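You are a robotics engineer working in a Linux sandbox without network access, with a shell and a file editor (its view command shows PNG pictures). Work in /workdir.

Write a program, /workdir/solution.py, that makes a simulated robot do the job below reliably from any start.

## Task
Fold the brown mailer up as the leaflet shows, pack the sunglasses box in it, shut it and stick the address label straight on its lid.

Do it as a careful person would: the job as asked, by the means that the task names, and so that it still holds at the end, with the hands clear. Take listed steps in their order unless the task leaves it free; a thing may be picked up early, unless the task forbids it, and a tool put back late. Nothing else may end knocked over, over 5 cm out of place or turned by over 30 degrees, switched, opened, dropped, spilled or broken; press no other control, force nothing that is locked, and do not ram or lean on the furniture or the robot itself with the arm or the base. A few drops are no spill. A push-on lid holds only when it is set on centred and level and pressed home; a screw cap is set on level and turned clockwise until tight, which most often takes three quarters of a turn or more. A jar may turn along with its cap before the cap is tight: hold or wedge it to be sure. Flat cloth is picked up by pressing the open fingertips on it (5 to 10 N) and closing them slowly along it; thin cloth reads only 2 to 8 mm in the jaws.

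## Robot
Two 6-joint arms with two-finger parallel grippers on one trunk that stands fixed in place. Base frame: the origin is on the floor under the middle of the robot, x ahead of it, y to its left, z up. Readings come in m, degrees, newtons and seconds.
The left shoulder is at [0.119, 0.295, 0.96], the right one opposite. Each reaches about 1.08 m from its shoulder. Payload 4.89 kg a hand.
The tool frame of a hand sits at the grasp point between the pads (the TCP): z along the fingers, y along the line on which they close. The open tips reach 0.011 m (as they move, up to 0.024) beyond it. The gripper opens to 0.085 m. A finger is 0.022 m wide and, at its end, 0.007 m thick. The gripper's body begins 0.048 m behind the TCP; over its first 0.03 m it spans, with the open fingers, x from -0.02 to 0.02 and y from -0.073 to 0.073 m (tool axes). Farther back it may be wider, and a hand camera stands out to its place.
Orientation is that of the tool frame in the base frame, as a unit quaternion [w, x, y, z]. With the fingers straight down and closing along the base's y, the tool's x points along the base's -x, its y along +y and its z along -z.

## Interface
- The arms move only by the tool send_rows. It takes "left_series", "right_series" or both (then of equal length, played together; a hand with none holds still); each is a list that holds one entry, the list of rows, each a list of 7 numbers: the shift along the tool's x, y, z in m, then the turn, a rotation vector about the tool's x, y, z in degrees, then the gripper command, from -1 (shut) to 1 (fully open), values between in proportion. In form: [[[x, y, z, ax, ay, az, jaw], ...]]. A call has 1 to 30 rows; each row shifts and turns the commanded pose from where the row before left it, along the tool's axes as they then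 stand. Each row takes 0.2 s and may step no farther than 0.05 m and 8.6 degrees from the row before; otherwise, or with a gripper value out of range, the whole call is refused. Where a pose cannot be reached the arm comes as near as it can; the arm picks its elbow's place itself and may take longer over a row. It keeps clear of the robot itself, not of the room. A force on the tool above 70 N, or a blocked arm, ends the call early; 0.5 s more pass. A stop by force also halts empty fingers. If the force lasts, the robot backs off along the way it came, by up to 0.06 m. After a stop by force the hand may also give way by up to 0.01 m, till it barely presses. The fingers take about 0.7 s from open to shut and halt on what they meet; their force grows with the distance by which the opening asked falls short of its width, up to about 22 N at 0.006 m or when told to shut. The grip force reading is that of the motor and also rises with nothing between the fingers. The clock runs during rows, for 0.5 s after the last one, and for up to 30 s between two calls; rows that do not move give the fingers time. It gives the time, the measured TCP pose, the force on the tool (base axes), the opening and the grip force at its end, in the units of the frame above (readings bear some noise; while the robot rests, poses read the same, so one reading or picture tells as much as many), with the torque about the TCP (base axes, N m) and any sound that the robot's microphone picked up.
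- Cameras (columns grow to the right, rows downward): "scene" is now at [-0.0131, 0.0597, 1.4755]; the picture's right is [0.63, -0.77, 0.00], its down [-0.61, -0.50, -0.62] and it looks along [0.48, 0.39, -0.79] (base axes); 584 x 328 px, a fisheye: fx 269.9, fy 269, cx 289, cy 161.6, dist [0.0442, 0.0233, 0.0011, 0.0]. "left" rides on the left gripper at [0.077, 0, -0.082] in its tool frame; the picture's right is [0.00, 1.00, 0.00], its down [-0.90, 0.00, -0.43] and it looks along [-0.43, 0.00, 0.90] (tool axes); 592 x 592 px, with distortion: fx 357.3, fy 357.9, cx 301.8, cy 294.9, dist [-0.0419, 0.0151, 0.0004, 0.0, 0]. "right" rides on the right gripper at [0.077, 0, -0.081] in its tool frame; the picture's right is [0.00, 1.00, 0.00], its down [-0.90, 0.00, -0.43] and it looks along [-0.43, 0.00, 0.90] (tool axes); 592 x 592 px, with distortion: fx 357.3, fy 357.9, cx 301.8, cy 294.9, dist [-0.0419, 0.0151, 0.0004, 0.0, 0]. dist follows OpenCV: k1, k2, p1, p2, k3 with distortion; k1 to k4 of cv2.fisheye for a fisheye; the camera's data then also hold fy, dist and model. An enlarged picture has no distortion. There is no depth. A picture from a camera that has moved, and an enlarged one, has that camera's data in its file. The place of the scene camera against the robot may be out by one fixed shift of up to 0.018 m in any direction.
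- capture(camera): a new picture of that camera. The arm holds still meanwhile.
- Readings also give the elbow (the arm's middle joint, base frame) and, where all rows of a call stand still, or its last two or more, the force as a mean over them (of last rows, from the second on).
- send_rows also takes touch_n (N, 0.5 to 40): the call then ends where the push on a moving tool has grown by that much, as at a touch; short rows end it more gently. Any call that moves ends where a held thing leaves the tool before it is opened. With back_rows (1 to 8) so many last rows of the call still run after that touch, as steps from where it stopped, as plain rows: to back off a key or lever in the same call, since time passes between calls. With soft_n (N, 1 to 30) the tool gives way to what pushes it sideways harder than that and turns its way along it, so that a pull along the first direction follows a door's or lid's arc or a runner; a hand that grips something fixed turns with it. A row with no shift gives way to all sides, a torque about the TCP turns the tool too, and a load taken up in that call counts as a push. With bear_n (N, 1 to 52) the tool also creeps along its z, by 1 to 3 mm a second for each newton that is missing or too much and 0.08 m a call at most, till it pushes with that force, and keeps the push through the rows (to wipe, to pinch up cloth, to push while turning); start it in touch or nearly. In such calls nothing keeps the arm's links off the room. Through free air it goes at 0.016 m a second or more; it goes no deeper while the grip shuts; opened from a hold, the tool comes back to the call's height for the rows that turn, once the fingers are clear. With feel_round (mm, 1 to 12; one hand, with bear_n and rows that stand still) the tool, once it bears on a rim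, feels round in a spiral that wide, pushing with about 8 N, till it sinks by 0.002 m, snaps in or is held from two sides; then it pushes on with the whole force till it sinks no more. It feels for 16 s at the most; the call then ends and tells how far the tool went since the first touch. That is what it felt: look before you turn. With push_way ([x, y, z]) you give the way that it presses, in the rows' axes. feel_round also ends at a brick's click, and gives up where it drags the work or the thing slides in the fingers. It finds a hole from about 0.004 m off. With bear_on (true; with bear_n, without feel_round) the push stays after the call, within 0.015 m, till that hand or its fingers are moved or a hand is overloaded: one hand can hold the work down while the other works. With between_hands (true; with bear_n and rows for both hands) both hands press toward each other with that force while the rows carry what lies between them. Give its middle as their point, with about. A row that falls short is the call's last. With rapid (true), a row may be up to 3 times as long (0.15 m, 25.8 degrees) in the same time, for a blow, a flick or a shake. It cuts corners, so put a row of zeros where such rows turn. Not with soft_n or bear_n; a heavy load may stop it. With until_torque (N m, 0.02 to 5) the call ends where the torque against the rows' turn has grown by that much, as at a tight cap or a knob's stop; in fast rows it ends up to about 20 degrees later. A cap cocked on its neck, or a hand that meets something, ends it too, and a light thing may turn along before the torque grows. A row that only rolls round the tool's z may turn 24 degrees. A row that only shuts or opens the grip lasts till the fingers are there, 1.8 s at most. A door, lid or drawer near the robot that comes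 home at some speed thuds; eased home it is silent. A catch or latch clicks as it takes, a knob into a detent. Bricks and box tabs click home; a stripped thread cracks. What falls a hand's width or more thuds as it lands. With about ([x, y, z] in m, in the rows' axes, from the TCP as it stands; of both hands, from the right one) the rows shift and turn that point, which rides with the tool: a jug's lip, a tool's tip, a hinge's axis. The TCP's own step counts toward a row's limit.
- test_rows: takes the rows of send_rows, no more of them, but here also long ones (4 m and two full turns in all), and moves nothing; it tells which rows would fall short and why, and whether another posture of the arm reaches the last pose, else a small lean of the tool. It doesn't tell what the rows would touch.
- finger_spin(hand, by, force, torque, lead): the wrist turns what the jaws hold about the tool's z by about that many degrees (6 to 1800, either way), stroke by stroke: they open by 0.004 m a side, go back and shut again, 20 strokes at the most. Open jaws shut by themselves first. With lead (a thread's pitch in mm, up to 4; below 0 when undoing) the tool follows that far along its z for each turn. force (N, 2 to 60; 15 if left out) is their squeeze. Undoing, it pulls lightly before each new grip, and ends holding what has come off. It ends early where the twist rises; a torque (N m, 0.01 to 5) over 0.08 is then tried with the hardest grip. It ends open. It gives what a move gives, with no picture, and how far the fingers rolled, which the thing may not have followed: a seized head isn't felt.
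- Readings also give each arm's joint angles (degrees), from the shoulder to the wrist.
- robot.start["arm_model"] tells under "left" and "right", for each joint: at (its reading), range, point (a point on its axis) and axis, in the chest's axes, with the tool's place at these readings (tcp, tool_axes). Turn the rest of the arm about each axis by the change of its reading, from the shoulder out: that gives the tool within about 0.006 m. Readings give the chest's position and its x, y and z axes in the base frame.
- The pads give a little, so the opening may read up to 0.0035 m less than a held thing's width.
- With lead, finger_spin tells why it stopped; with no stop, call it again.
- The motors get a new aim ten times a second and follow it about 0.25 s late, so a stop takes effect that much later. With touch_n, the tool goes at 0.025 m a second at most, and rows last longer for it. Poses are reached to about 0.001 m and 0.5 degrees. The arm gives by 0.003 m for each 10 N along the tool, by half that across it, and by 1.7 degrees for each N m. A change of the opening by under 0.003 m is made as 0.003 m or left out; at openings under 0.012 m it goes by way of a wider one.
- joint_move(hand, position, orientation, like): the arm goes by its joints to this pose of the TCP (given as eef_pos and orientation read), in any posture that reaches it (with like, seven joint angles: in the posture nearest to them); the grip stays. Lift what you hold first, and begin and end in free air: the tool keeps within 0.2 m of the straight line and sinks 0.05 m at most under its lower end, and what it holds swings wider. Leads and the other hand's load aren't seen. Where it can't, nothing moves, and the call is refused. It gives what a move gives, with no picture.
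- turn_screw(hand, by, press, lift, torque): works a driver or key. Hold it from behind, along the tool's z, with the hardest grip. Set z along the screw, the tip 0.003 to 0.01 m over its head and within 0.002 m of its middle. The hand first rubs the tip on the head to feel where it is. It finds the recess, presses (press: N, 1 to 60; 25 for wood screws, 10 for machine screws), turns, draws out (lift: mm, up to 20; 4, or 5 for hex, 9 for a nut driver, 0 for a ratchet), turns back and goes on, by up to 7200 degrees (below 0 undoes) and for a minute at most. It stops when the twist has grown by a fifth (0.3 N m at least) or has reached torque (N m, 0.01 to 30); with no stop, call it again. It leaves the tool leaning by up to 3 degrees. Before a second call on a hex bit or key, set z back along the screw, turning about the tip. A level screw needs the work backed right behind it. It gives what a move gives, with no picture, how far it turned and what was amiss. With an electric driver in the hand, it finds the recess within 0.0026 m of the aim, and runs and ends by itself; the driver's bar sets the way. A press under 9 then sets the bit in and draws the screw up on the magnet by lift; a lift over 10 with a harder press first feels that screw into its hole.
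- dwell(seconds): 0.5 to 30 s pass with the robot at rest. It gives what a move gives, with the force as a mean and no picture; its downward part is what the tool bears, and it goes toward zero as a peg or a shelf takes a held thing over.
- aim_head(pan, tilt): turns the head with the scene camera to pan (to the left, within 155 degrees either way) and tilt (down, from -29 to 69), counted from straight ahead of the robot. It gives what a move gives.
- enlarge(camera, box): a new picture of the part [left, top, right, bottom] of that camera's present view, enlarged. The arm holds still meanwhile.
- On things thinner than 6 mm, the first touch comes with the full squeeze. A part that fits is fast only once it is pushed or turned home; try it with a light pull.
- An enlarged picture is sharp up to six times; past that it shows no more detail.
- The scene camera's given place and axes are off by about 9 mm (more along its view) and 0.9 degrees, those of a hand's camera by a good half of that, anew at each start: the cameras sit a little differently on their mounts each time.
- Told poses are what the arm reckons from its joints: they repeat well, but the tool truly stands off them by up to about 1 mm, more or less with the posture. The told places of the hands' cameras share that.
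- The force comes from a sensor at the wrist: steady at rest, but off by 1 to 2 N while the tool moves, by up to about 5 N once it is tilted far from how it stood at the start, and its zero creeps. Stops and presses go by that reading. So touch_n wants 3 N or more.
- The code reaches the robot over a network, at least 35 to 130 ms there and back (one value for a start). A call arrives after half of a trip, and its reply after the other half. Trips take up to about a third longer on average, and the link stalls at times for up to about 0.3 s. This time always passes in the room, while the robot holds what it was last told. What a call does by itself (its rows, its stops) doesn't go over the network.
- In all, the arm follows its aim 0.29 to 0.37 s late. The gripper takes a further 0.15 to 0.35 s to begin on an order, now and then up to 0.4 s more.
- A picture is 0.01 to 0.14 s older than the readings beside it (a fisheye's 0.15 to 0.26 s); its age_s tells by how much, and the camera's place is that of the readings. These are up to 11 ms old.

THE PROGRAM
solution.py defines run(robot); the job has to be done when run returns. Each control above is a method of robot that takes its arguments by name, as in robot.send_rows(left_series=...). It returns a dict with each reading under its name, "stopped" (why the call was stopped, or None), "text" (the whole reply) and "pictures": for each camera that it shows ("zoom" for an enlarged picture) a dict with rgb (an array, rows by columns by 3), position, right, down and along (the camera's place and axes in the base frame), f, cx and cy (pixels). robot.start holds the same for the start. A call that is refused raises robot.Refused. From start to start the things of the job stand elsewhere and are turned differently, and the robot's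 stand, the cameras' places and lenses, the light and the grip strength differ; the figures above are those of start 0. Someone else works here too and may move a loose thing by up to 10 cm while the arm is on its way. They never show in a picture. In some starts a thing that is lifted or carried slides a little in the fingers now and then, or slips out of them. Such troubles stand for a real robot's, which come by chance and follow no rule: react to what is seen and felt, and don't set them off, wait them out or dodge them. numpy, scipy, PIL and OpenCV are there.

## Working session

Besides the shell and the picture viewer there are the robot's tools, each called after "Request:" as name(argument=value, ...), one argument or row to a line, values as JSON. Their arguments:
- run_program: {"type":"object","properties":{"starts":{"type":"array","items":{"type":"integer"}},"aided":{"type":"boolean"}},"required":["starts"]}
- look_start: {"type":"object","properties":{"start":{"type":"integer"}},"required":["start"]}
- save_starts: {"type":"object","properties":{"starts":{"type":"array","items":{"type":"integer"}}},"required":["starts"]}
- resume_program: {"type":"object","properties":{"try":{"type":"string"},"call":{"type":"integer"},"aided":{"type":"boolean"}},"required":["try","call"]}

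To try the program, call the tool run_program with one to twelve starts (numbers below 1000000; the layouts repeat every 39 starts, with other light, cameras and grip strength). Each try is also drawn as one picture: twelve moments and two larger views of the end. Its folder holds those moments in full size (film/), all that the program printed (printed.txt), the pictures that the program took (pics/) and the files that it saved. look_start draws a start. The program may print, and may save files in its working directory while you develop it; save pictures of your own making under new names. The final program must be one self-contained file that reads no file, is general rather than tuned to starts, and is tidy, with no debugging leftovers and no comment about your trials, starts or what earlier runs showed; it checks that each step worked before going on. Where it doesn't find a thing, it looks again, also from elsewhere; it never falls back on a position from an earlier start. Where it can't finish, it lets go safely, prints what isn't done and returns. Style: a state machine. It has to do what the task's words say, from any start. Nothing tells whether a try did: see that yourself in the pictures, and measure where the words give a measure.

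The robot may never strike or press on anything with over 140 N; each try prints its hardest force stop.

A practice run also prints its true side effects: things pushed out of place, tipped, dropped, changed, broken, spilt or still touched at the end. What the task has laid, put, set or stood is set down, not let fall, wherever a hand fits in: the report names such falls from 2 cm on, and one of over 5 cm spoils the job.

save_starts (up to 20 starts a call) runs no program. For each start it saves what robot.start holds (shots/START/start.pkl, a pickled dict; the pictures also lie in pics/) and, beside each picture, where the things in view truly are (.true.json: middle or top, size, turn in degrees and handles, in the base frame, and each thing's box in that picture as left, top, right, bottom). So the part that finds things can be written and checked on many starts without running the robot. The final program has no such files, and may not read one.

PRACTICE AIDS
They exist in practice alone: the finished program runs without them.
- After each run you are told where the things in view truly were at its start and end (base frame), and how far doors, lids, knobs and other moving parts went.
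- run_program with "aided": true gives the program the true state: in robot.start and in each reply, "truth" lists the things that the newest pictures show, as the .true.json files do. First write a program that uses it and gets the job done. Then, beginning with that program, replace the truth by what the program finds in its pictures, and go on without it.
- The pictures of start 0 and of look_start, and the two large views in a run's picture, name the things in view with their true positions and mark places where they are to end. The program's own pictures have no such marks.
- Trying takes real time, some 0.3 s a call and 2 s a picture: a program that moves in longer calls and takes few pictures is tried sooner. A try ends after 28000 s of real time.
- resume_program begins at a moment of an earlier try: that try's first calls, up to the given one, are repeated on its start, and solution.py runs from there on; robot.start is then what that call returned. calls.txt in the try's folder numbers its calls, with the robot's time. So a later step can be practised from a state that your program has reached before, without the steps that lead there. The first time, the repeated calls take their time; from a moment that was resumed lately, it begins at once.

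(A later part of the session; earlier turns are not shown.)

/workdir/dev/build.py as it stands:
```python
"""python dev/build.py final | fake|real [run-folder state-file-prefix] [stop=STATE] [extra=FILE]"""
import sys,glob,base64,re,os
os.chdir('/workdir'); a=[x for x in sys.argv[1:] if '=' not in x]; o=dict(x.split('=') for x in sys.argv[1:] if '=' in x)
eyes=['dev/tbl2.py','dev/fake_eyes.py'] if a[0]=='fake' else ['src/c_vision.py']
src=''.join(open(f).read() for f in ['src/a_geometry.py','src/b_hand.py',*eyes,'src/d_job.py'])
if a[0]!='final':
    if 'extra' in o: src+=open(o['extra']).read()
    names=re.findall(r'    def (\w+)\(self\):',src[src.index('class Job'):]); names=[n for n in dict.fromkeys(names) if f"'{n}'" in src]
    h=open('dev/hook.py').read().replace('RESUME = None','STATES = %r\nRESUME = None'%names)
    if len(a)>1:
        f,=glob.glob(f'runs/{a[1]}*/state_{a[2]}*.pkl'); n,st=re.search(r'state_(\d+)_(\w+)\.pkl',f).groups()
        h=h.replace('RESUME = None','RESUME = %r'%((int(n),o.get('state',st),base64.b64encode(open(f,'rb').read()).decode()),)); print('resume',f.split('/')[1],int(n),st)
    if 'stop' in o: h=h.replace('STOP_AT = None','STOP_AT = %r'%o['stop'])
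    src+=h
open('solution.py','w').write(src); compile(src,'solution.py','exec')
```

```bash
cd /workdir && cat src/b_hand.py
```

```text
# ---------------------------------------------------------------- the robot

FULL_GAP = 85.0
ROWS_A_CALL = 30
ROWS_A_SECOND = 5


def tip_reach(gap):
    """How far the fingertips stand out beyond the TCP at this opening."""
    return np.sqrt(57.2 ** 2 - (gap / 2 - 5.5) ** 2) - 32.6


class Rig:
    """The robot, its last readings, the sounds it heard and the frame in which places are given."""

    def __init__(self, robot):
        self.robot = robot
        self.readings = robot.start
        self.sounds = []
        self.frame = Frame((600, 0), -90)
        self.hands = [Hand(self, 'left', -1), Hand(self, 'right', 1)]

    def send(self, **arguments):
        self.readings = self.robot.send_rows(**arguments)
        for line in re.findall(r'heard: (.*)', self.readings['text']):
            self.sounds += re.findall(r'\w+', line)
        return self.readings


class Hand:
    """One arm.  A waypoint is (place, attitude, opening); what is left out stays as it was.

    The place is that of the fingertips' middle or, after lead_with, that of one finger's tip.
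    """

    def __init__(self, rig, name, side):
        self.rig, self.name, self.side = rig, name, side
        start = rig.readings
        self.shoulder = (np.array(start['arm_model'][name]['point'][0]) + start['chest position']) * 1000
        self.gap = min(FULL_GAP, self.width)
        self.finger = 0
        self.carrying = self.pinning = False
        self.position = np.zeros(3)
        self.pose = attitude(self.easy_bearing())
        self.resync()

    # -- readings

    @property
    def width(self):
        return self.rig.readings[self.name + '_gripper_width'] * 1000

    @property
    def squeeze(self):
        return self.rig.readings[self.name + '_finger_force']

    @property
    def force(self):
        return np.array(self.rig.readings[self.name + '_ft_force']) @ self.rig.frame.axes

    @property
    def tip(self):
        position, axes = self.measured()
        return self.rig.frame.into(position + axes @ self.tip_offset(self.gap))

    def measured(self):
        w, x, y, z = self.rig.readings[self.name + '_orientation']
        return np.array(self.rig.readings[self.name + '_eef_pos']) * 1000, Rotation.from_quat([x, y, z, w]).as_matrix()

    def resync(self, samples=1):
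        """Draw the reckoned pose toward the measured one; rows are steps from the reckoned pose."""
        position, axes = self.measured()
        self.position = self.position + (position - self.position) / samples
        self.pose = self.pose + (attitude_of(axes, self.pose[0]) - self.pose) / samples
        self.samples = samples - 1

    # -- poses

    def tip_offset(self, gap):
        return np.array([0, self.finger * gap / 2, tip_reach(gap)])

    def lead_with(self, pose=None, way=None):
        """Let places mean the tip of the finger that lies this way; with no arguments, the middle again."""
        self.finger = 0 if pose is None else np.sign(tool_axes(pose)[:, 1] @ way)

    def easy_bearing(self):
        """The camera's bearing in the base frame with the wrist in the middle of its range."""
        return 180 + bearing(self.rig.frame.centre - self.shoulder) - 12 * self.side

    def easiest(self, *bearings):
        return min(bearings, key=lambda camera: abs(wrap(camera + self.rig.frame.yaw - self.easy_bearing())))

    def in_base(self, pose, before):
        """An attitude in the base frame, reached from the one before without winding the wrist up."""
        frame = self.rig.frame
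        camera = pose[0] + frame.yaw
        near = before[0] if abs(wrap(camera - before[0])) < 25 else self.easy_bearing()
        return np.array([near + wrap(camera - near), *(frame.axes[:2, :2] @ pose[1:])])

    def links(self, position, axes):
        """The arm and its camera as rods (end, end, radius) at this TCP pose, and the play that is left to them."""
        wrist = position - 242 * axes[:, 2]
        span = wrist - self.shoulder
        swing = bearing(span) - self.side * np.degrees(np.arcsin(min(1, 133 / length(span[:2]))))
        outward, inward = heading(swing), self.side * heading(swing + 90)
        stub = np.cross(inward, axes[:, 2])
        knee = wrist + 100 * self.side * stub / max(length(stub), 1e-6)
        ahead, above = (knee - self.shoulder) @ outward, (knee - self.shoulder)[2]
        stretch = np.hypot(ahead, above)
        opening = np.arccos(np.clip((425 ** 2 + stretch ** 2 - 392 ** 2) / (850 * stretch), -1, 1))
        rise = np.arctan2(above, ahead) + opening
        elbow = self.shoulder + 425 * (outward * np.cos(rise) + UP * np.sin(rise))
        forearm, camera = knee - 127 * inward, position + axes @ (85, 0, -100)
        rods = [(self.shoulder + 138 * inward, elbow + 138 * inward, 60), (elbow + 150 * inward, elbow, 60),
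                (elbow, forearm, 42), (forearm - 20 * inward, knee, 42), (knee, wrist, 42),
                (wrist - 20 * axes[:, 2], position - 60 * axes[:, 2], 42), (position - 100 * axes[:, 2], camera, 20)]
        roll = np.degrees(np.arccos(np.clip((knee - wrist) @ axes[:, 0] / 100, -1, 1)))
        from_forearm = np.linalg.norm(np.linspace(elbow, forearm) - camera, axis=1).min() - 66
        return rods, min(817 - stretch, 2 * (172 - roll), from_forearm)

    def shape(self, own_camera):
        """Rods that cover the arm, the hand and its fingers as they stand; its own camera sees only the fingers."""
        position, axes = self.measured()
        rods = [(one, other, radius + 14) for one, other, radius in self.links(position, axes)[0]]
        rods = [] if own_camera else rods + [(self.shoulder - UP * 160, self.shoulder, 90)]
        for side in SIDES:
            base, knuckle, tip = (position + axes @ (0, side * y, z) for y, z in (
                (50, -65), (self.width / 2 + 16, -20), (self.width / 2 + 4, tip_reach(self.width) - 7)))
            rods += [(base, knuckle, 22), (knuckle, tip, 14)]
        return rods

    # -- moving

    def plan(self, waypoints, step, turn, grip):
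        """One (tip in the base frame, attitude in the base frame, opening) for each row."""
        last = self.position + tool_axes(self.pose) @ self.tip_offset(self.gap), self.pose, self.gap
        aims = []
        for aim in waypoints:
            aim = [old if new is None else new for new, old in zip(aim, last)]
            shift, swing, squeeze = (new - old for new, old in zip(aim, last))
            rows = max(length(shift) / step, (abs(swing[0]) + length(swing[1:])) / turn, abs(squeeze) / grip, 1)
            for part in np.linspace(0, 1, int(np.ceil(rows)) + 1)[1:]:
                aims.append((last[0] + shift * part, last[1] + swing * part, last[2] + squeeze * part))
            last = aim
        return aims

    def play(self, aims, **options):
        """Send one call's rows; tell why it ended early, if it did."""
        rows = []
        for tip, pose, gap in aims:
            before, axes = tool_axes(self.pose), tool_axes(pose)
            position = tip - axes @ self.tip_offset(gap)
            swing = Rotation.from_matrix(before.T @ axes).as_rotvec(degrees=True)
            row = [*((position - self.position) @ before / 1000), *swing, np.clip(2 * gap / FULL_GAP - 1, -1, 1)]
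            rows.append([float(number) for number in row])
            self.position, self.pose, self.gap = position, pose, gap
        reply = self.rig.send(**{self.name + '_series': [rows]}, **options)
        self.pinning = 'bear_on' in options
        why = reply['stopped'] or ('out of reach' if 'out of reach' in reply['text'] else None)
        if why or 'bear_n' in options:
            self.resync()
        return why

    def follow(self, waypoints, step=35, turn=8, grip=FULL_GAP, wait=0.0, **options):
        """Go through the waypoints and then wait; tell why the arm stopped, if it did."""
        aims, last = [], self.pose
        for place, pose, gap in ((*waypoint, None, None)[:3] for waypoint in waypoints):
            last = last if pose is None else self.in_base(pose, last)
            aims.append((None if place is None else self.rig.frame.out(place), last, gap))
        aims = self.plan(aims, step, turn, grip)
        aims += aims[-1:] * round(wait * ROWS_A_SECOND)
        while aims:
            why = self.play(aims[:ROWS_A_CALL], **options)
            if why and 'held thing' in why and not self.carrying:
                row = re.search(r'row (\d+)', why)
                aims = self.plan(aims[int(row.group(1)) - 1 if row else 0:], step, turn, grip)
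            elif why:
                return why
            else:
                aims = aims[ROWS_A_CALL:]
        return None

    def move(self, *waypoints, **options):
        why = self.follow(waypoints, **options)
        if why:
            raise Trouble(f'the {self.name} arm stopped: {why}')

    def fly(self, *waypoints, **options):
        """Move and end in free air, where the readings can correct the reckoned pose."""
        self.move(*waypoints, wait=0.2, **options)
        self.resync(min(self.samples + 2, 4))

    def grip(self, gap, wait=0.0):
        """Open or shut the fingers while the hand stays where it is."""
        self.gap = gap
        self.move((None,), wait=wait)

    def feel(self, *waypoints, force=5):
        """Go slowly through the waypoints; tell whether the hand met something on the way."""
        why = self.follow(waypoints, step=4, touch_n=force)
        if why and 'changed by' not in why:
            raise Trouble(f'the {self.name} arm stopped: {why}')
        return bool(why)

    def press(self, force, *waypoints, **options):
        """Push straight down with this force, standing still or along the waypoints."""
        down = [float(part) for part in -self.measured()[1][2]]
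        if not waypoints:
            waypoints, options = [(None,)], dict(options, wait=1.4)
        self.move(*waypoints, bear_n=force, push_way=down, **options)

    def land(self, place, pose, height=65, force=5):
        """Come in along the tool with shut fingers, feeling the way from this height on, and touch down on a place."""
        self.lead_with()
        back = wristward(pose)
        self.fly((place + back * height / back[2], pose, 0))
        touched = self.feel((place + back * 10 + UP * 6,), (place - UP * 8,), force=force)
        if not touched or abs(self.tip[2] - place[2] - 3) > 8:
            raise Trouble(f'the {self.name} hand did not land where it should')

    def pin(self, place, pose, height=65, force=30):
        """Land on a place and keep pressing on it while the other hand works."""
        self.land(place, pose, height)
        self.press(force, bear_on=True)

    def withdraw(self, height=150):
        """Lift off and back away along the tool."""
        back = -self.measured()[1][:, 2] @ self.rig.frame.axes
        clear = self.tip + UP * 12
        self.fly((clear,), (clear + back * max(0, height - clear[2]) / max(back[2], 0.5),))

    def above(self, height):
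        """The waypoint straight over the fingertips at this height, or where they are if that is higher."""
        return (at_height(self.tip, max(self.tip[2], height)),)

    def sighting(self, target, distance, pose):
        """The waypoint from which the hand's camera sees the target clear of the fingers."""
        self.lead_with()
        camera = np.array([77, 0, -82]) + distance * np.array([-sind(12), 0, cosd(12)])
        return target + tool_axes(pose) @ (self.tip_offset(FULL_GAP) - camera), pose, FULL_GAP
```

```bash
cd /workdir && sed -n 260,782p src/d_job.py
```

```text
        self.bench = bench = self.eyes.bench(views, self.mailer)

        def find_things():
            fresh = self.eyes.around(bench.out(WORK_AREA), 50)
            views.extend(fresh)
            return self.eyes.find_box(fresh, bench), self.eyes.find_feeder(fresh, bench)

        self.box, self.feeder = self.seek(bench.centre, find_things)
        known = [*self.mailer.out(BLANK[:, 0]), self.box.out(BOX[0, 0] * 1.15), self.feeder.out(FEEDER_BERTH)]
        self.free = FreeMap(bench, views, known)
        self.stand_off()
        return 'make_room'

    # -- laying the blank ready

    def over_box(self, waypoint):
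        """Fly to a waypoint that depends on the box's top and look; tell whether the box is where it was thought."""
        hand, self.rig.frame = self.near, self.bench
        hand.lead_with()
        place, pose, gap = waypoint(self.box_top())
        past_mailer = at_height(0.3 * hand.tip + 0.7 * place, max(place[2], self.height() + 20))
        hand.fly(hand.above(self.height() + 20), (past_mailer, pose, gap), (place,))
        before, self.box = self.box, self.eyes.box(self.box)
        return before.offset(self.box)[0] < 12

    def box_top(self):
        return self.bench.into(self.box.out(UP * BOX_SIZE[2]))

    def shove_box(self, shift):
        """Slide the sunglasses box over the table under a fingertip, unless it is found to have been moved."""
        hand = self.near
        pose = last_pose = attitude(300, 33, 205) if hand.side > 0 else attitude(240, 20, 225)
        if hand.side < 0 and self.folds['back'] > RAISED:
            pose, last_pose = attitude(222, 12, 225), attitude(240)
        if self.over_box(lambda top: (top + wristward(pose) * max(200, self.height()), pose, 0)):
            hand.land(self.box_top(), pose, height=30, force=4)
            hand.press(9)
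            hand.press(9, (hand.tip + at_height(shift, 0) * 1.1, last_pose), step=8)
            hand.withdraw(235)
            self.box = self.eyes.box(Frame(self.box.centre + self.bench.axes @ at_height(shift, 0), self.box.yaw))

    def make_room(self):
        """Get the sunglasses box out of the blank's way."""
        left, front, _ = self.bench.into(self.box.out(BOX[0, 0])).min(axis=0)
        if left > BLANK_ROOM - 5:
            return self.staged('lift_back')
        self.shove_box((BLANK_ROOM + 12 - left, max(0, 24 - front)))
        return 'make_room'

    def align(self):
        """Turn and slide the blank until its front wall sticks out over the table's edge."""
        self.station = goal = self.bench.moved(*OVERHANG_PLACE)
        self.rig.frame, raised = self.mailer, self.folds['back'] > RAISED
        for _ in range(30):
            distance, turn = self.mailer.offset(goal)
            if distance < 6 and turn < SQUARE_ENOUGH:
                return self.step
            if raised:
                turn, place = wrap(goal.yaw - self.mailer.yaw) * (distance < 20 and turn >= SQUARE_ENOUGH), goal.centre
            else:
                turn, place = next_move(self.mailer, goal, self.free, self.box, self.feeder, self.near.shoulder)
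            if turn:
                self.turn_blank(turn, raised)
            else:
                self.slide_blank(place, raised)
            self.measure()
        raise Trouble('the blank does not come to lie at the table\'s edge')

    def over_blank(self, spot, pose):
        """Bring the near hand over a spot; tell whether the blank is still where it was."""
        hand, before = self.near, self.mailer
        hand.lead_with()
        over = spot + wristward(pose) * self.height()
        self.hover(hand, hand.above(self.height()), (over, pose, 0), anywhere=True)
        return before.offset(self.mailer)[0] < 15

    def slide_blank(self, place, raised):
        """Drag the blank under a fingertip, which slips on it by about a sixth of the way."""
        hand, spot = self.near, np.array([0, 20 if raised else 35, CARD])
        pose = attitude(270, 23, 270 + 38 * hand.side) if raised else attitude(hand.pose[0] - self.mailer.yaw)
        if self.over_blank(spot, pose):
            way = at_height(self.mailer.into(place), 0)
            way /= np.ceil(length(way) / LONGEST_SLIDE)
            hand.land(spot, pose, height=65 if raised else 25)
            hand.press(15)
            hand.press(15, (hand.tip + way * (1.2 + 4 / length(way)),), step=8)
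            hand.withdraw()
            self.place_mailer(self.mailer.moved(*way[:2]))

    def turn_blank(self, turn, raised):
        """Push the tuck flap sideways or, once that is off the table, the right side flap."""
        hand, way = self.near, np.sign(turn)
        if raised:
            spot, aside, pivot = np.array([215, -way * 65, 0.5]), -way * 15 * V, np.array([-45, 20, 0])
            camera, lean = 0, 0
        else:
            spot, aside, pivot = np.array([way * 94, 256, 2.0]), way * 15 * U, BLANK_PIVOT
            camera, lean = hand.easiest(turn / 2, turn / 2 + 180) - turn / 2, 15
        if self.over_blank(spot + aside, attitude(camera, lean, 270)):
            hand.fly((spot + aside + UP * 12,))
            swing = [(pivot + turned(UP * angle) @ (spot - pivot), attitude(camera + angle, lean, 270 + angle))
                     for angle in arc(0, turn, step=3)]
            hand.move((spot + aside,), *swing, step=8)
            clear = swing[-1][0] + turned(UP * turn) @ aside / 2
            hand.fly((clear,), (clear + UP * 150,))
            self.place_mailer(self.mailer.swung(pivot, turn))

    # -- front and back walls

    def lift_back(self):
        """Tip the blank over the table's edge, get a finger under the tuck flap and break the back crease."""
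        hand, helper, side = self.near, self.far, self.near.side
        outward = 90 - 55 * side
        pose, way = attitude(outward + 180, 49 - 3 * side, outward), heading(outward)
        helper_pose, seesaw = attitude(270, 25, 270 - 45 * side), np.array([-25 * side, -85, CARD])

        def lifting(*angles):
            return raising(np.array([80 * side, 59, CARD / 2]), V, 217, 20, arc(*angles, step=6), pose)

        under = at_height(lifting(9, 9)[0][0] - way * 4, 11)
        hand.lead_with()
        helper.lead_with()
        hand.fly(hand.above(150), (under + way * 30 + UP * 120, pose, 0))
        self.hover(helper, (seesaw + wristward(helper_pose) * 150, helper_pose, 0))
        hand.fly((under + way * 30 + UP * 120,), (under + way * 40,))
        helper.fly((seesaw + UP * 15,))
        self.look()
        helper.move((seesaw - UP * 13,), step=4, wait=0.4)
        hand.move((under,), step=12)
        helper.move((seesaw + UP * 7,), step=2)
        helper.fly((seesaw + UP * 30,))
        helper.pin(np.array([0, 25, CARD]), helper_pose, height=35)
        hand.move(*lifting(9, 68), step=15, wait=0.4)
        hand.fly(*lifting(68, 18), step=25)
        hand.fly((hand.tip + way * 40,))
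        helper.withdraw(100)
        self.folds['back'] = 24
        self.look('back')
        if self.folds['back'] < RAISED:
            raise Trouble('the back wall did not come up')
        return 'raise_back'

    def raise_back(self):
        """Fold the back wall far over, so that it springs back to upright."""
        hand, helper, side = self.near, self.far, self.near.side
        crease = np.array([30 * side, 59, CARD / 2])

        def pose(angle):
            return attitude(270, np.interp(angle, (30, 70), (20, 14)), np.interp(angle, (60, 120), (90, 90 - 50 * side)))

        def by_tuck(*angles):
            return raising(crease, V, 237, 22, arc(*angles, step=6), pose)

        def by_wall(radius, *angles):
            return pushing(crease, V, UP, radius, arc(*angles), pose)

        self.hold_down(helper, np.array([-203 * side, 0, CARD]), attitude(270, 16, 270 - 48 * side))
        start = min(self.folds['back'] - 12, 70)
        place, first_pose = by_tuck(start, start)[0]
        hand.lead_with()
        if hand.tip[1] < 200:
            hand.fly(hand.above(280), (at_height(place + V * 60, 280), first_pose, 0), (place + V * 60,))
        else:
            hand.fly((hand.tip + V * 30,))
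        hand.fly((place + V * 10, first_pose))
        for _ in range(3):
            hand.move(*by_tuck(start, 125), *by_wall(120, 135, 135), *by_wall(48, 135, 135), step=20, wait=0.4)
            for _ in range(2):
                hand.move(*by_wall(48, 135, 166), step=6, wait=8)
                hand.move(*by_wall(48, 166, 125), step=10)
            start = 66
            hand.move(*by_wall(215, 125, 125), *by_tuck(125, start), step=25, wait=0.6)
            self.folds.update({'back': 96, ('back ear', -1): -40, ('back ear', 1): -40})
            self.look('back')
            if self.folds['back'] >= UPRIGHT:
                break
        before_lid = min(0, 237 * cosd(self.folds['back']) + 25)
        hand.fly((hand.tip + (0, 15, 70),), ((side * 30, 100, 290),), ((side * 30, before_lid, 275), attitude(270, 10, 270)))
        if self.folds['back'] > UPRIGHT + 3:
            hand.move(((side * 30, before_lid, 215),), ((side * 30, 58, 215),), step=15, wait=0.6)
            hand.fly(((side * 30, -15, 215),), ((side * 60, -20, 275),))
            self.folds['back'] = 88
        helper.withdraw()
        self.look('back')
        if not UPRIGHT - 6 < self.folds['back'] < UPRIGHT + 7:
            raise Trouble('the back wall does not stay upright')
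        return 'raise_front'

    def raise_front(self):
        hand, helper, side = self.far, self.near, self.near.side
        outward = 270 - 16 * side

        def pose(angle):
            return attitude(outward + 180, np.interp(angle, (20, 80), (32, 40)), outward)

        def folding(*angles):
            return raising(np.array([-45 * side, -59, CARD / 2]), -V, 63, 16, arc(*angles, step=10), pose)

        start = np.clip(self.folds['front'] - 12, 0, 55)
        under = folding(start, start)[0][0] - UP * 8
        hand.lead_with()
        hand.fly((under + (-60 * side, -40, 170), pose(start), 0))
        self.hold_down(helper, np.array([65 * side, 33, CARD]), attitude(270, 23, 270 + 38 * side), force=38)
        hand.fly((under + (0, -25, 60),), (under - V * 25,), (under,))
        hand.move(*folding(start, 137), step=10, wait=8)
        hand.move(*folding(137, 100, 137), step=10, wait=8)
        hand.move(*folding(137, 55), step=12, wait=0.6)
        hand.fly((hand.tip + (0, -40, 100),))
        helper.withdraw()
        self.folds['front'] = 78
        self.look('front')
        self.stand_off()
        if self.folds['front'] < 66:
            raise Trouble('the front wall does not stay up')
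        self.side = -side
        return self.staged('fold_ears')

    # -- holding and turning the mailer

    def take_hold(self):
        """Pinch the front wall with the near hand, away from the side that is to be worked on."""
        hand = self.near
        spot, pose = np.array([-self.side * 48, -59, 29.0]), sided(self.side, 0, 14, 0)
        beside, free = spot + self.side * 8 * U, max(self.folds['inner', side] for side in SIDES) < 80
        hand.lead_with()
        self.hover(hand, hand.above(150), (beside + (0, -45, 110), pose, 44 if free else 32), anywhere=True)
        hand.fly((beside + (0, -6, 52),))
        self.look()
        astride = beside - V * (11 if free else 2)
        if hand.feel((astride + UP * 42,), (astride,), force=8):
            raise Trouble('the fingers met the front wall from above')
        hand.move((beside, pose, 14), (spot,), grip=6, wait=0.4)
        hand.grip(0)
        if not 1.2 < hand.width < 6:
            raise Trouble('the front wall is not between the fingers')
        self.pinch, self.folds['front'] = pose, 90
        if self.mailer.offset(self.station)[0] > 22:
            self.carry(Frame(self.station.centre, self.mailer.yaw))

    def let_go(self):
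        hand, spot, self.pinch = self.near, self.near.tip, None
        hand.move((spot + UP,))
        hand.grip(14, wait=0.4)
        hand.fly((spot + (self.side * 8, 0, 1),), (spot + (self.side * 8, -2, 1), None, 28), (spot + (self.side * 8, -4, 52),),
                 (spot + (self.side * 8, -45, 110),), grip=7)

    def carry(self, goal, way=0, detour=0):
        """Slide the held mailer to a new frame, turning it the given way round."""
        hand, start = self.near, self.mailer
        spot, pose, camera = hand.tip, self.pinch, hand.pose[0]
        turn = wrap(goal.yaw - start.yaw)
        turn += 360 * way if turn * way < -30 else 0
        waypoints = []
        for part in np.linspace(0, 1, 25)[1:]:
            swing = turned(UP * turn * part)
            aside = self.bench.axes @ U * detour * np.sin(np.pi * part ** 2) * (abs(turn) > 90)
            centre = start.into(start.centre + (goal.centre - start.centre) * part ** 2 + aside)
            waypoints.append((centre + swing @ spot, np.r_[pose[0] + turn * part, swing[:2, :2] @ pose[1:]]))
        hand.carrying = True
        try:
            hand.move(*waypoints, step=20, turn=6)
        finally:
            hand.carrying, turn = False, hand.pose[0] - camera
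            self.place_mailer(start.moved(*(hand.tip - turned(UP * turn) @ spot)[:2], turn))
            self.station = self.mailer

    def present_side(self):
        """Turn the mailer so that one side faces the far arm, and hold it down."""
        side, place = self.side, self.bench.out((*SIDE_PLACE, 0))
        second = side == self.near.side
        yaw = bearing(self.far.shoulder - place) - (90 - 90 * side) - 3 + (14 if second and side < 0 else 0)
        self.take_hold()
        self.carry(Frame(place, yaw), way=side * second, detour=30 * side * second)
        self.near.press(15, bear_on=True)
        self.look()
        return self.step

    # -- one side

    def fold_ears(self):
        side, hand = self.side, self.far

        def back_pose(angle):
            return sided(side, *(np.interp(angle, (-55, 10, 50, 130), values) for values in
                                 ((250, 260, 270, 255), (44, 46, 44, 30), (160, 176, 195, 258))))

        hand.lead_with()
        for name, end, pose in (('back ear', 1, back_pose), ('front ear', -1, sided(side, 265, 26, 195))):
            def folding(*angles):
                return pushing(np.array([side * 95, end * 59, 33]), side * U, -end * V, 42, arc(*angles, step=14), pose)

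            place, first_pose = folding(-68, -68)[0]
            hand.fly((place + wristward(first_pose) * 130, first_pose, 0))
            self.look()
            hand.fly((place,))
            hand.move(*folding(-68, 160), step=14, wait=3)
            hand.fly(*folding(160, 60), (folding(60, 60)[0][0] + (side * 50, 0, 80),), step=20)
            self.folds[name, side] = 90
        self.look(('front ear', side), ('back ear', side))
        if min(self.folds['front ear', side], self.folds['back ear', side]) < 60:
            raise Trouble('an ear does not stay folded in')
        return 'raise_side'

    def raise_side(self):
        """Lift the side flap against the ears and break the crease at the top of the wall."""
        side, hand = self.side, self.far
        pose = sided(side, 180, 35, 192)
        lifting = raising(np.array([side * 98.3, -15, CARD / 2]), side * U, 132, 18, arc(0, 90), pose)
        under = lifting[0][0] - UP * 12
        hand.fly((under + (side * 35, 0, 140), pose, 0))
        self.look()
        hand.fly((under + side * 35 * U,), (under,))
        hand.move(*lifting, step=12, wait=0.4)
        hand.move(*[((side * u, -15, z),) for u, z in ((90, 104), (80, 100), (70, 94), (62, 85), (58, 77))], step=8, wait=1)
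        hand.fly(*[((side * u, -15, z),) for u, z in ((70, 100), (100, 115), (200, 115))], step=20)
        self.folds.update({('outer', side): 48, ('top', side): 36})
        self.look(('outer', side))
        if self.folds['outer', side] < 25:
            raise Trouble('the side wall did not come up')
        return 'roll_side'

    def roll_side(self):
        """Straddle the wall, roll the inner wall down over the ears and press its tabs home."""
        side, hand = self.side, self.far

        def outer_finger(u, z, lean, gap):
            return (side * u, -12, z), sided(side, 270, lean, 180) - (0, 0, 7), gap

        def through(*places):
            return [outer_finger(*place) for place in places]

        self.rig.sounds.clear()
        hand.lead_with(attitude(270), side * U)
        hand.fly(*through((215, 110, 30, 55), (215, 90, 50, 55), (190, 35, 55, 55)))
        hand.move(*through((160, 45, 55, 55), (130, 55, 55, 55), (102, 55, 48, 55), (101, 55, 25, 55), (101, 56, 0, 56),
                           (101, 48, 0, 55)), step=8, turn=5, wait=0.4)
        if hand.force[2] > 15:
            raise Trouble('the inner wall jams on the ears')
        hand.move(*through((101, 35, 0, 47), (101, 26, 0, 38), (101, 22, 0, 30), (101, 22, 0, 24), (101, 23, 0, 18),
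                           (101, 24, 0, 12)), step=2.5, grip=2.5, wait=0.6)
        hand.lead_with()
        self.folds.update({(name, side): 90 for name in ('outer', 'top', 'inner', 'front ear', 'back ear')}, front=90, back=90)
        for force in (18, 24, 30):
            hand.move(outer_finger(95, 24, 0, 2), wait=1)
            hand.grip(28, wait=0.6)
            hand.fly(((side * 95, -12, 85),))
            self.look(('outer', side))
            if self.folds['outer', side] < 70:
                raise Trouble('the side wall springs open')
            hand.fly(((side * 94.5, -5, 76), None, 0))
            hand.feel(((side * 94.5, -5, 55),))
            hand.press(force)
            hand.fly(((side * 95, -12, 80),))
            if 'click' in self.rig.sounds:
                break
            hand.fly((None, None, 36), outer_finger(95, 24, 0, 36), step=12)
        else:
            raise Trouble('the tabs did not click home')
        hand.withdraw()
        return 'crease_tuck' if side == self.near.side else 'fold_wing'

    def crease_tuck(self):
        side, hand = self.side, self.far

        def on_tuck(u, angle, gap):
            lean = np.interp(u, (60, 130), (90, 78))
            return (side * u, 59 - 33 * sind(angle), 179 + 33 * cosd(angle)), sided(side, 180 - angle, lean, 180), gap

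        hand.lead_with()
        hand.fly(((side * 220, 20, 230), sided(side, 180, 50, 180), 50))
        self.look('tuck')
        if self.folds['tuck'] > 35:
            return 'fold_wing'
        start = self.folds['tuck']
        hand.fly(on_tuck(130, start, 50), on_tuck(60, start, 50))
        hand.grip(0)
        if not 1.2 < hand.width < 6:
            raise Trouble('the tuck flap is not between the fingers')
        hand.move(*[on_tuck(60, angle, 0) for angle in arc(start, 98)], turn=6, wait=0.6)
        hand.move(*[on_tuck(60, angle, 0) for angle in arc(98, 60)], turn=6)
        hand.grip(36)
        hand.fly(on_tuck(130, 60, 36), ((side * 220, 20, 220), sided(side, 180, 60, 180)))
        self.folds['tuck'] = 50
        self.look('tuck')
        if self.folds['tuck'] < 30:
            raise Trouble('the tuck flap does not stay bent')
        return 'fold_wing'

    def fold_wing(self):
        """Sweep the wing forward with one finger and squeeze it against the lid, so that it stays square."""
        side, hand = self.side, self.far
        pose = sided(side, 180, 55, 180)

        def folding(*angles):
            waypoints = []
            for angle in arc(*angles):
                radius = np.interp(angle, (90, 130), (46, 42))
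                u = 87.3 + np.interp(angle, (0, 60), (0, 6.3)) + radius * cosd(angle) + 1.5 * sind(angle)
                v = 59 - radius * sind(angle) + 1.5 * cosd(angle) + np.interp(angle, (0, 45, 80, 100), (13.5, 7, 7, 0))
                waypoints.append(((side * u, v, 116), pose, np.interp(angle, (105, 125), (50, 61.5 - v))))
            return waypoints

        hand.lead_with(pose, -V)
        hand.fly(((side * 215, 40, 170), pose, 50), ((side * 200, 90, 150),))
        self.look()
        hand.fly(((side * 133, 90, 116),))
        hand.move(*folding(0, 90, 160), step=8, grip=5, wait=5)
        hand.move(*folding(160, 70), step=8, grip=5, wait=0.6)
        hand.fly(((side * 200, 30, 150),))
        self.folds['wing', side] = 92
        self.look(('wing', side))
        if self.folds['wing', side] < 82:
            print('the wing springs back; folding it again')
            return 'fold_wing'
        self.stand_off()
        if side == self.near.side:
            return self.staged('fetch_box')
        self.let_go()
        self.side = -side
        return self.staged('fold_ears')

    # -- packing and shutting

    def face_front(self):
        """Turn the mailer's front toward the near arm, unless it stands so or its lid already hangs over it."""
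        place = self.bench.out((*PACKING_PLACE, 0))
        goal = Frame(place, bearing(self.near.shoulder - place) + 90)
        if self.pinch is None:
            if max(self.mailer.offset(goal)) < 6 or self.folds['lid'] > 6:
                return self.step
            self.take_hold()
        self.near.move((self.near.tip + UP / 2,))
        self.carry(goal, way=-self.side)
        self.let_go()
        self.look()
        return self.step

    def way_to_zone(self):
        place = self.box_top()[:2]
        return np.clip(place, *PICKING_ZONES[self.near.name]) - place

    def fetch_box(self):
        """Bring the sunglasses box to where the hand can take it from straight above."""
        if length(self.way_to_zone()) < 20:
            return 'pick_box'
        self.shove_box(self.way_to_zone())
        return 'fetch_box'

    def pick_box(self):
        """Take the sunglasses box by its long sides.  The jaws halt at its width first: a knock or a hard grip would crack it."""
        hand, width = self.near, BOX_SIZE[1]

        def across():
            turn = self.box.yaw - self.bench.yaw
            return attitude(hand.easiest(turn, turn + 180))

        if not self.over_box(lambda top: (top + UP * 160, across(), 80)):
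            return 'fetch_box'
        hand.fly((self.box_top() + UP * 45, across()))
        before, self.box = self.box, self.eyes.box(self.box)
        if before.offset(self.box)[0] > 8:
            return 'fetch_box'
        hand.fly((self.box_top() + UP * 15, across()))
        if hand.feel((self.box_top() - UP * (GRIP_DEPTH + tip_reach(80) - tip_reach(width)),)):
            raise Trouble('the fingers met the sunglasses box from above')
        for play in (6, 3, 0, -3, -6):
            hand.grip(width + play, wait=0.6)
            if play < 0 and hand.squeeze > GENTLE_GRIP:
                self.load = 'box'
                return 'pack'
        raise Trouble('the sunglasses box is not between the fingers')

    def packed(self):
        top = self.mailer.out([(u, v, CARD + BOX_SIZE[2]) for u in range(-63, 64, 7) for v in range(-10, 26, 5)])
        return self.eyes.shows('teal', top) > 0.55

    def pack(self):
        """Carry the box round the mailer, see how it sits in the fingers and set it in under the tuck flap."""
        hand, flip = self.near, np.diag([1, -1, -1])
        self.rig.frame = self.mailer
        pose = attitude(hand.easiest(0, 180), 13, 270)
        wanted, slip, offset = tool_axes(pose) @ flip, np.eye(3), UP * (GRIP_DEPTH - BOX_SIZE[2])

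        def box_at(v, z):
            """The waypoint that puts the box's middle at v and its lowest edge at z."""
            bottom = np.array([0, v + 18 * sind(13), z + 27 * sind(13)])
            return bottom - wanted @ offset, attitude_of(wanted @ slip.T @ flip, pose[0])

        hand.carrying = True
        hand.fly(hand.above(105), step=20)
        if hand.tip[0] > 150 and hand.tip[1] > -60:
            hand.fly(((205, 20, 105),), ((165, -70, 110), pose), step=25)
        self.hover(hand, box_at(-95, 85), anywhere=True)
        tip, upright = self.mailer.out(hand.tip), hand.measured()[1] @ flip
        place, axes = self.eyes.posed('sunglasses box', 'teal', BOX, tip + upright @ offset, upright, (12, 1, 6, 1, 8, 1), (0, -25, 25))
        slip, offset = upright.T @ axes, (place - tip) @ axes
        hand.fly(box_at(-60, 80), box_at(-24, 72), step=20)
        hand.feel(box_at(-20, 55), box_at(2, 20), box_at(7, 3.5), force=8)
        if hand.tip[2] > box_at(7, 12)[0][2]:
            raise Trouble('the sunglasses box does not go into the mailer')
        hand.carrying, self.load = False, None
        hand.grip(62, wait=0.4)
        hand.fly(box_at(0, 22), box_at(-18, 42), box_at(-40, 65), box_at(-90, 130), step=15)
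        self.measure()
        if not self.packed():
            raise Trouble('the sunglasses box does not lie in the mailer')
        return self.staged('square_wings')

    def square_wings(self):
        """Nudge in a wing that stands out so far that it would land on the side wall."""
        hand = self.near
        self.look(*[('wing', side) for side in SIDES])
        for side in SIDES:
            if self.folds['wing', side] < 89 and self.folds['lid'] < 25:
                self.folds['wing', side] = 93
                wing_tip = mailer_plates(self.folds)[list(PANELS).index(('wing', side)), 0, 4:6].mean(axis=0)
                spot = wing_tip + (side * 10, 8, -5)
                beside, before = spot + side * 26 * U, ((side * 115, -70, 160),)
                hand.lead_with()
                hand.fly(hand.above(160), (*before, sided(side, 180, 24, 220), 0), (beside,))
                hand.move((spot,), step=4, wait=1)
                hand.fly((beside,), before, ((0, -120, 200), attitude(270)))
        return 'shut'
```

```bash
cd /workdir && python dev/build.py real
```

```text
(no output)
```

Request:
run_program(
  starts=[222,200,211,215,220,221,225,232,233],
  aided=true,
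)

```text
start 222: the program ran to its end; ended at 777 s after 419 calls; force stops 0; side effects: none; picture: runs/061_start222/film.png
truly, at the start (base frame, m): brown mailer middle [0.634, 0.308, 0.741], turned -26.0 degrees; sunglasses box middle [0.79, 0.082, 0.758], turned -60.0 degrees; brown mailer inside top [0.635, 0.312, 0.743], turned -26.0 degrees; address label middle [0.907, 0.358, 0.815], turned -13.0 degrees; brown mailer left inner wall middle [0.455, 0.396, 0.741], turned to 0.0 degrees (shut 90.0, open 0.0); brown mailer left wall top middle [0.486, 0.381, 0.741], turned to 0.0 degrees (shut 90.0, open 0.0); brown mailer left outer wall middle [0.517, 0.366, 0.741], turned to -0.0 degrees (shut 90.0, open 0.0); brown mailer left back ear middle [0.565, 0.442, 0.741], turned to 0.0 degrees (shut 90.0, open 0.0); brown mailer left front ear middle [0.485, 0.282, 0.741], turned to -0.0 degrees (shut 90.0, open 0.0); brow pad middle [0.354, 0.556, 0.754], turned -45.0 degrees; ear grip middle [0.403, 0.605, 0.764], turned -45.0 degrees; brown mailer left lid wing middle [0.615, 0.518, 0.741], turned to 0.0 degrees (shut 90.0, open 0.0); brown mailer right front ear middle [0.703, 0.174, 0.741], turned to -0.0 degrees (shut 90.0, open 0.0); brown mailer back wall middle [0.674, 0.389, 0.741], turned to -0.0 degrees (shut 90.0, open 0.0); side shield middle [0.455, 0.657, 0.772], turned -45.0 degrees; brown mailer front wall middle [0.593, 0.227, 0.741], turned to 0.0 degrees (shut 90.0, open 0.0)
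truly, at the end (base frame, m): brown mailer middle [0.607, 0.392, 0.741], turned -92.0 degrees; sunglasses box middle [0.616, 0.391, 0.761], turned 89.0 degrees; brown mailer inside top [0.611, 0.392, 0.743], turned -92.0 degrees; address label middle [0.608, 0.376, 0.804], turned -92.0 degrees; brown mailer lid middle [0.607, 0.392, 0.802], turned to 91.5 degrees (shut 90.0, open 0.0); brown mailer right wall top middle [0.604, 0.297, 0.805], turned to 83.5 degrees (shut 90.0, open 0.0); brown mailer left wall top middle [0.609, 0.487, 0.805], turned to 85.6 degrees (shut 90.0, open 0.0); brown mailer front wall middle [0.547, 0.394, 0.773], turned to 89.4 degrees (shut 90.0, open 0.0); brown mailer tuck flap middle [0.55, 0.394, 0.772], turned to 88.1 degrees (shut 90.0, open 0.0); brown mailer right lid wing middle [0.605, 0.306, 0.779], turned to 91.4 degrees (shut 90.0, open 0.0); brown mailer right front ear middle [0.571, 0.298, 0.772], turned to 89.5 degrees (shut 90.0, open 0.0); brown mailer right inner wall middle [0.604, 0.301, 0.774], turned to 95.8 degrees (shut 90.0, open 0.0); brown mailer right outer wall middle [0.604, 0.294, 0.773], turned to 89.6 degrees (shut 90.0, open 0.0); brown mailer left lid wing middle [0.61, 0.479, 0.779], turned to 90.8 degrees (shut 90.0, open 0.0); brown mailer left front ear middle [0.576, 0.488, 0.772], turned to 89.5 degrees (shut 90.0, open 0.0); brown mailer back wall middle [0.665, 0.39, 0.773], turned to 90.8 degrees (shut 90.0, open 0.0)
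truly, parts that move: brown mailer left inner wall turns from 90 (shut) to 0 (open) degrees: 0 at the start, 0 to 110.4 on the way, 93.7 at the end; brown mailer left wall top turns from 90 (shut) to 0 (open) degrees: 0 at the start, 0 to 98.8 on the way, 85.6 at the end; brown mailer left outer wall turns from 90 (shut) to 0 (open) degrees: -0 at the start, -0 to 90.4 on the way, 89.6 at the end; brown mailer left back ear turns from 90 (shut) to 0 (open) degrees: 0 at the start, -73.1 to 156.3 on the way, 89.5 at the end; brown mailer left front ear turns from 90 (shut) to 0 (open) degrees: -0 at the start, -2.1 to 160.8 on the way, 89.5 at the end; brown mailer left lid wing turns from 90 (shut) to 0 (open) degrees: 0 at the start, 0 to 154.8 on the way, 90.8 at the end; brown mailer right front ear turns from 90 (shut) to 0 (open) degrees: -0 at the start, -2.1 to 157.6 on the way, 89.5 at the end; brown mailer back wall turns from 90 (shut) to 0 (open) degrees: -0 at the start, -0.5 to 160.8 on the way, 90.8 at the end
0 survey; 20 make_room; 20 align; 54 lift_back; 78 raise_back; 107 raise_front; 130 present_side; 145 fold_ears; 161 raise_side; 170 roll_side; 183 fold_wing; 197 present_side; 213 fold_ears; 229 raise_side; 238 roll_side; 251 crease_tuck; 262 fold_wing; 273 face_front; 282 fetch_box; 294 fetch_box; 294 pick_box; 308 pack; 327 face_front; 327 square_wings; 330 shut; 355 peel_label; 373 stick_label; 390 rub_label; The label lies 0.0 degrees from straight.
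The mailer is folded, packed, shut and labelled.

start 200: the program ran to its end; ended at 826 s after 449 calls; force stops 0; side effects: none; picture: runs/061_start200/film.png
truly, at the start (base frame, m): brown mailer middle [0.68, 0.354, 0.741], turned -67.0 degrees; sunglasses box middle [0.941, 0.113, 0.758], turned -26.0 degrees; brown mailer inside top [0.684, 0.356, 0.743], turned -67.0 degrees; address label middle [0.99, 0.264, 0.815], turned -74.0 degrees; brow pad middle [0.424, 0.485, 0.754], turned -45.0 degrees; ear grip middle [0.474, 0.535, 0.764], turned -45.0 degrees; brown mailer left front ear middle [0.55, 0.43, 0.741], turned to -0.0 degrees (shut 90.0, open 0.0); side shield middle [0.526, 0.587, 0.772], turned -45.0 degrees; brow pad middle [0.363, 0.546, 0.754], turned -45.0 degrees; ear grip middle [0.413, 0.595, 0.764], turned -45.0 degrees; left sport temple middle [0.578, 0.647, 0.816], turned -45.0 degrees; side shield middle [0.465, 0.647, 0.772], turned -45.0 degrees; brown mailer left wall top middle [0.615, 0.506, 0.741], turned to 0.0 degrees (shut 90.0, open 0.0); brown mailer left inner wall middle [0.601, 0.537, 0.741], turned to 0.0 degrees (shut 90.0, open 0.0); brown mailer left outer wall middle [0.628, 0.474, 0.741], turned to -0.0 degrees (shut 90.0, open 0.0); brown mailer front wall middle [0.597, 0.318, 0.741], turned to 0.0 degrees (shut 90.0, open 0.0)
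truly, at the end (base frame, m): brown mailer middle [0.678, 0.326, 0.741], turned -96.0 degrees; brown mailer inside top [0.682, 0.326, 0.743], turned -96.0 degrees; address label middle [0.677, 0.31, 0.804], turned -96.0 degrees; brown mailer lid middle [0.678, 0.326, 0.802], turned to 91.5 degrees (shut 90.0, open 0.0); brown mailer right wall top middle [0.667, 0.232, 0.805], turned to 84.1 degrees (shut 90.0, open 0.0); brown mailer left wall top middle [0.688, 0.421, 0.805], turned to 84.8 degrees (shut 90.0, open 0.0); brown mailer front wall middle [0.619, 0.333, 0.773], turned to 89.4 degrees (shut 90.0, open 0.0); brown mailer tuck flap middle [0.622, 0.333, 0.772], turned to 88.1 degrees (shut 90.0, open 0.0); brown mailer right lid wing middle [0.669, 0.24, 0.779], turned to 91.2 degrees (shut 90.0, open 0.0); brown mailer right front ear middle [0.634, 0.235, 0.772], turned to 89.5 degrees (shut 90.0, open 0.0); brown mailer right inner wall middle [0.668, 0.236, 0.774], turned to 95.2 degrees (shut 90.0, open 0.0); brown mailer right outer wall middle [0.667, 0.228, 0.773], turned to 89.6 degrees (shut 90.0, open 0.0); brown mailer left lid wing middle [0.688, 0.412, 0.779], turned to 91.1 degrees (shut 90.0, open 0.0); brown mailer left front ear middle [0.655, 0.425, 0.772], turned to 89.5 degrees (shut 90.0, open 0.0); brown mailer back wall middle [0.736, 0.32, 0.773], turned to 90.8 degrees (shut 90.0, open 0.0); brown mailer left inner wall middle [0.688, 0.417, 0.774], turned to 94.5 degrees (shut 90.0, open 0.0)
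truly, parts that move: brown mailer left front ear turns from 90 (shut) to 0 (open) degrees: -0 at the start, -0 to 160.2 on the way, 89.5 at the end; brown mailer left wall top turns from 90 (shut) to 0 (open) degrees: 0 at the start, 0 to 97 on the way, 84.8 at the end; brown mailer left inner wall turns from 90 (shut) to 0 (open) degrees: 0 at the start, 0 to 109.2 on the way, 94.5 at the end; brown mailer left outer wall turns from 90 (shut) to 0 (open) degrees: -0 at the start, -0 to 90.4 on the way, 89.6 at the end; brown mailer front wall turns from 90 (shut) to 0 (open) degrees: 0 at the start, -1.2 to 133.9 on the way, 89.4 at the end; brown mailer back wall turns from 90 (shut) to 0 (open) degrees: -0 at the start, -0.6 to 160.8 on the way, 90.8 at the end; brown mailer left back ear turns from 90 (shut) to 0 (open) degrees: 0 at the start, -73 to 158 on the way, 89.5 at the end; brown mailer lid turns from 90 (shut) to 0 (open) degrees: -0 at the start, -1.1 to 91.5 on the way, 91.5 at the end
0 survey; 20 make_room; 20 align; 66 lift_back; 90 raise_back; 119 raise_front; 142 present_side; 157 fold_ears; 173 raise_side; 182 roll_side; 195 fold_wing; 209 present_side; 225 fold_ears; 241 raise_side; 250 roll_side; 263 crease_tuck; 274 fold_wing; 285 face_front; 294 fetch_box; TROUBLE the left hand did not land where it should
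fetch_box: the left hand did not land where it should
300 recover; 311 face_front; 311 fetch_box; 323 fetch_box; 323 pick_box; 337 pack; 356 face_front; 356 square_wings; 359 shut; 384 peel_label; 403 stick_label; 420 rub_label; The label lies 0.2 degrees from straight.
The mailer is folded, packed, shut and labelled.

start 211: the program ran to its end; ended at 805 s after 422 calls; force stops 0; side effects: none; picture: runs/061_start211/film.png
truly, at the start (base frame, m): brown mailer middle [0.66, 0.323, 0.741], turned -39.0 degrees; sunglasses box middle [0.86, 0.097, 0.758], turned -4.0 degrees; brown mailer inside top [0.663, 0.326, 0.743], turned -39.0 degrees; address label middle [0.963, 0.337, 0.815], turned -62.0 degrees; left sport temple middle [0.543, 0.682, 0.816], turned -45.0 degrees; side shield middle [0.49, 0.622, 0.772], turned -45.0 degrees; ear grip middle [0.438, 0.57, 0.764], turned -45.0 degrees; right sport temple middle [0.49, 0.735, 0.816], turned -45.0 degrees; side shield middle [0.43, 0.683, 0.772], turned -45.0 degrees; ear grip middle [0.378, 0.631, 0.764], turned -45.0 degrees; brow pad middle [0.389, 0.52, 0.754], turned -45.0 degrees; brown mailer left inner wall middle [0.505, 0.448, 0.741], turned to 0.0 degrees (shut 90.0, open 0.0); brown mailer left wall top middle [0.532, 0.427, 0.741], turned to 0.0 degrees (shut 90.0, open 0.0); brow pad middle [0.328, 0.581, 0.754], turned -45.0 degrees; brown mailer left back ear middle [0.622, 0.469, 0.741], turned to 0.0 degrees (shut 90.0, open 0.0); brown mailer left outer wall middle [0.559, 0.405, 0.741], turned to -0.0 degrees (shut 90.0, open 0.0)
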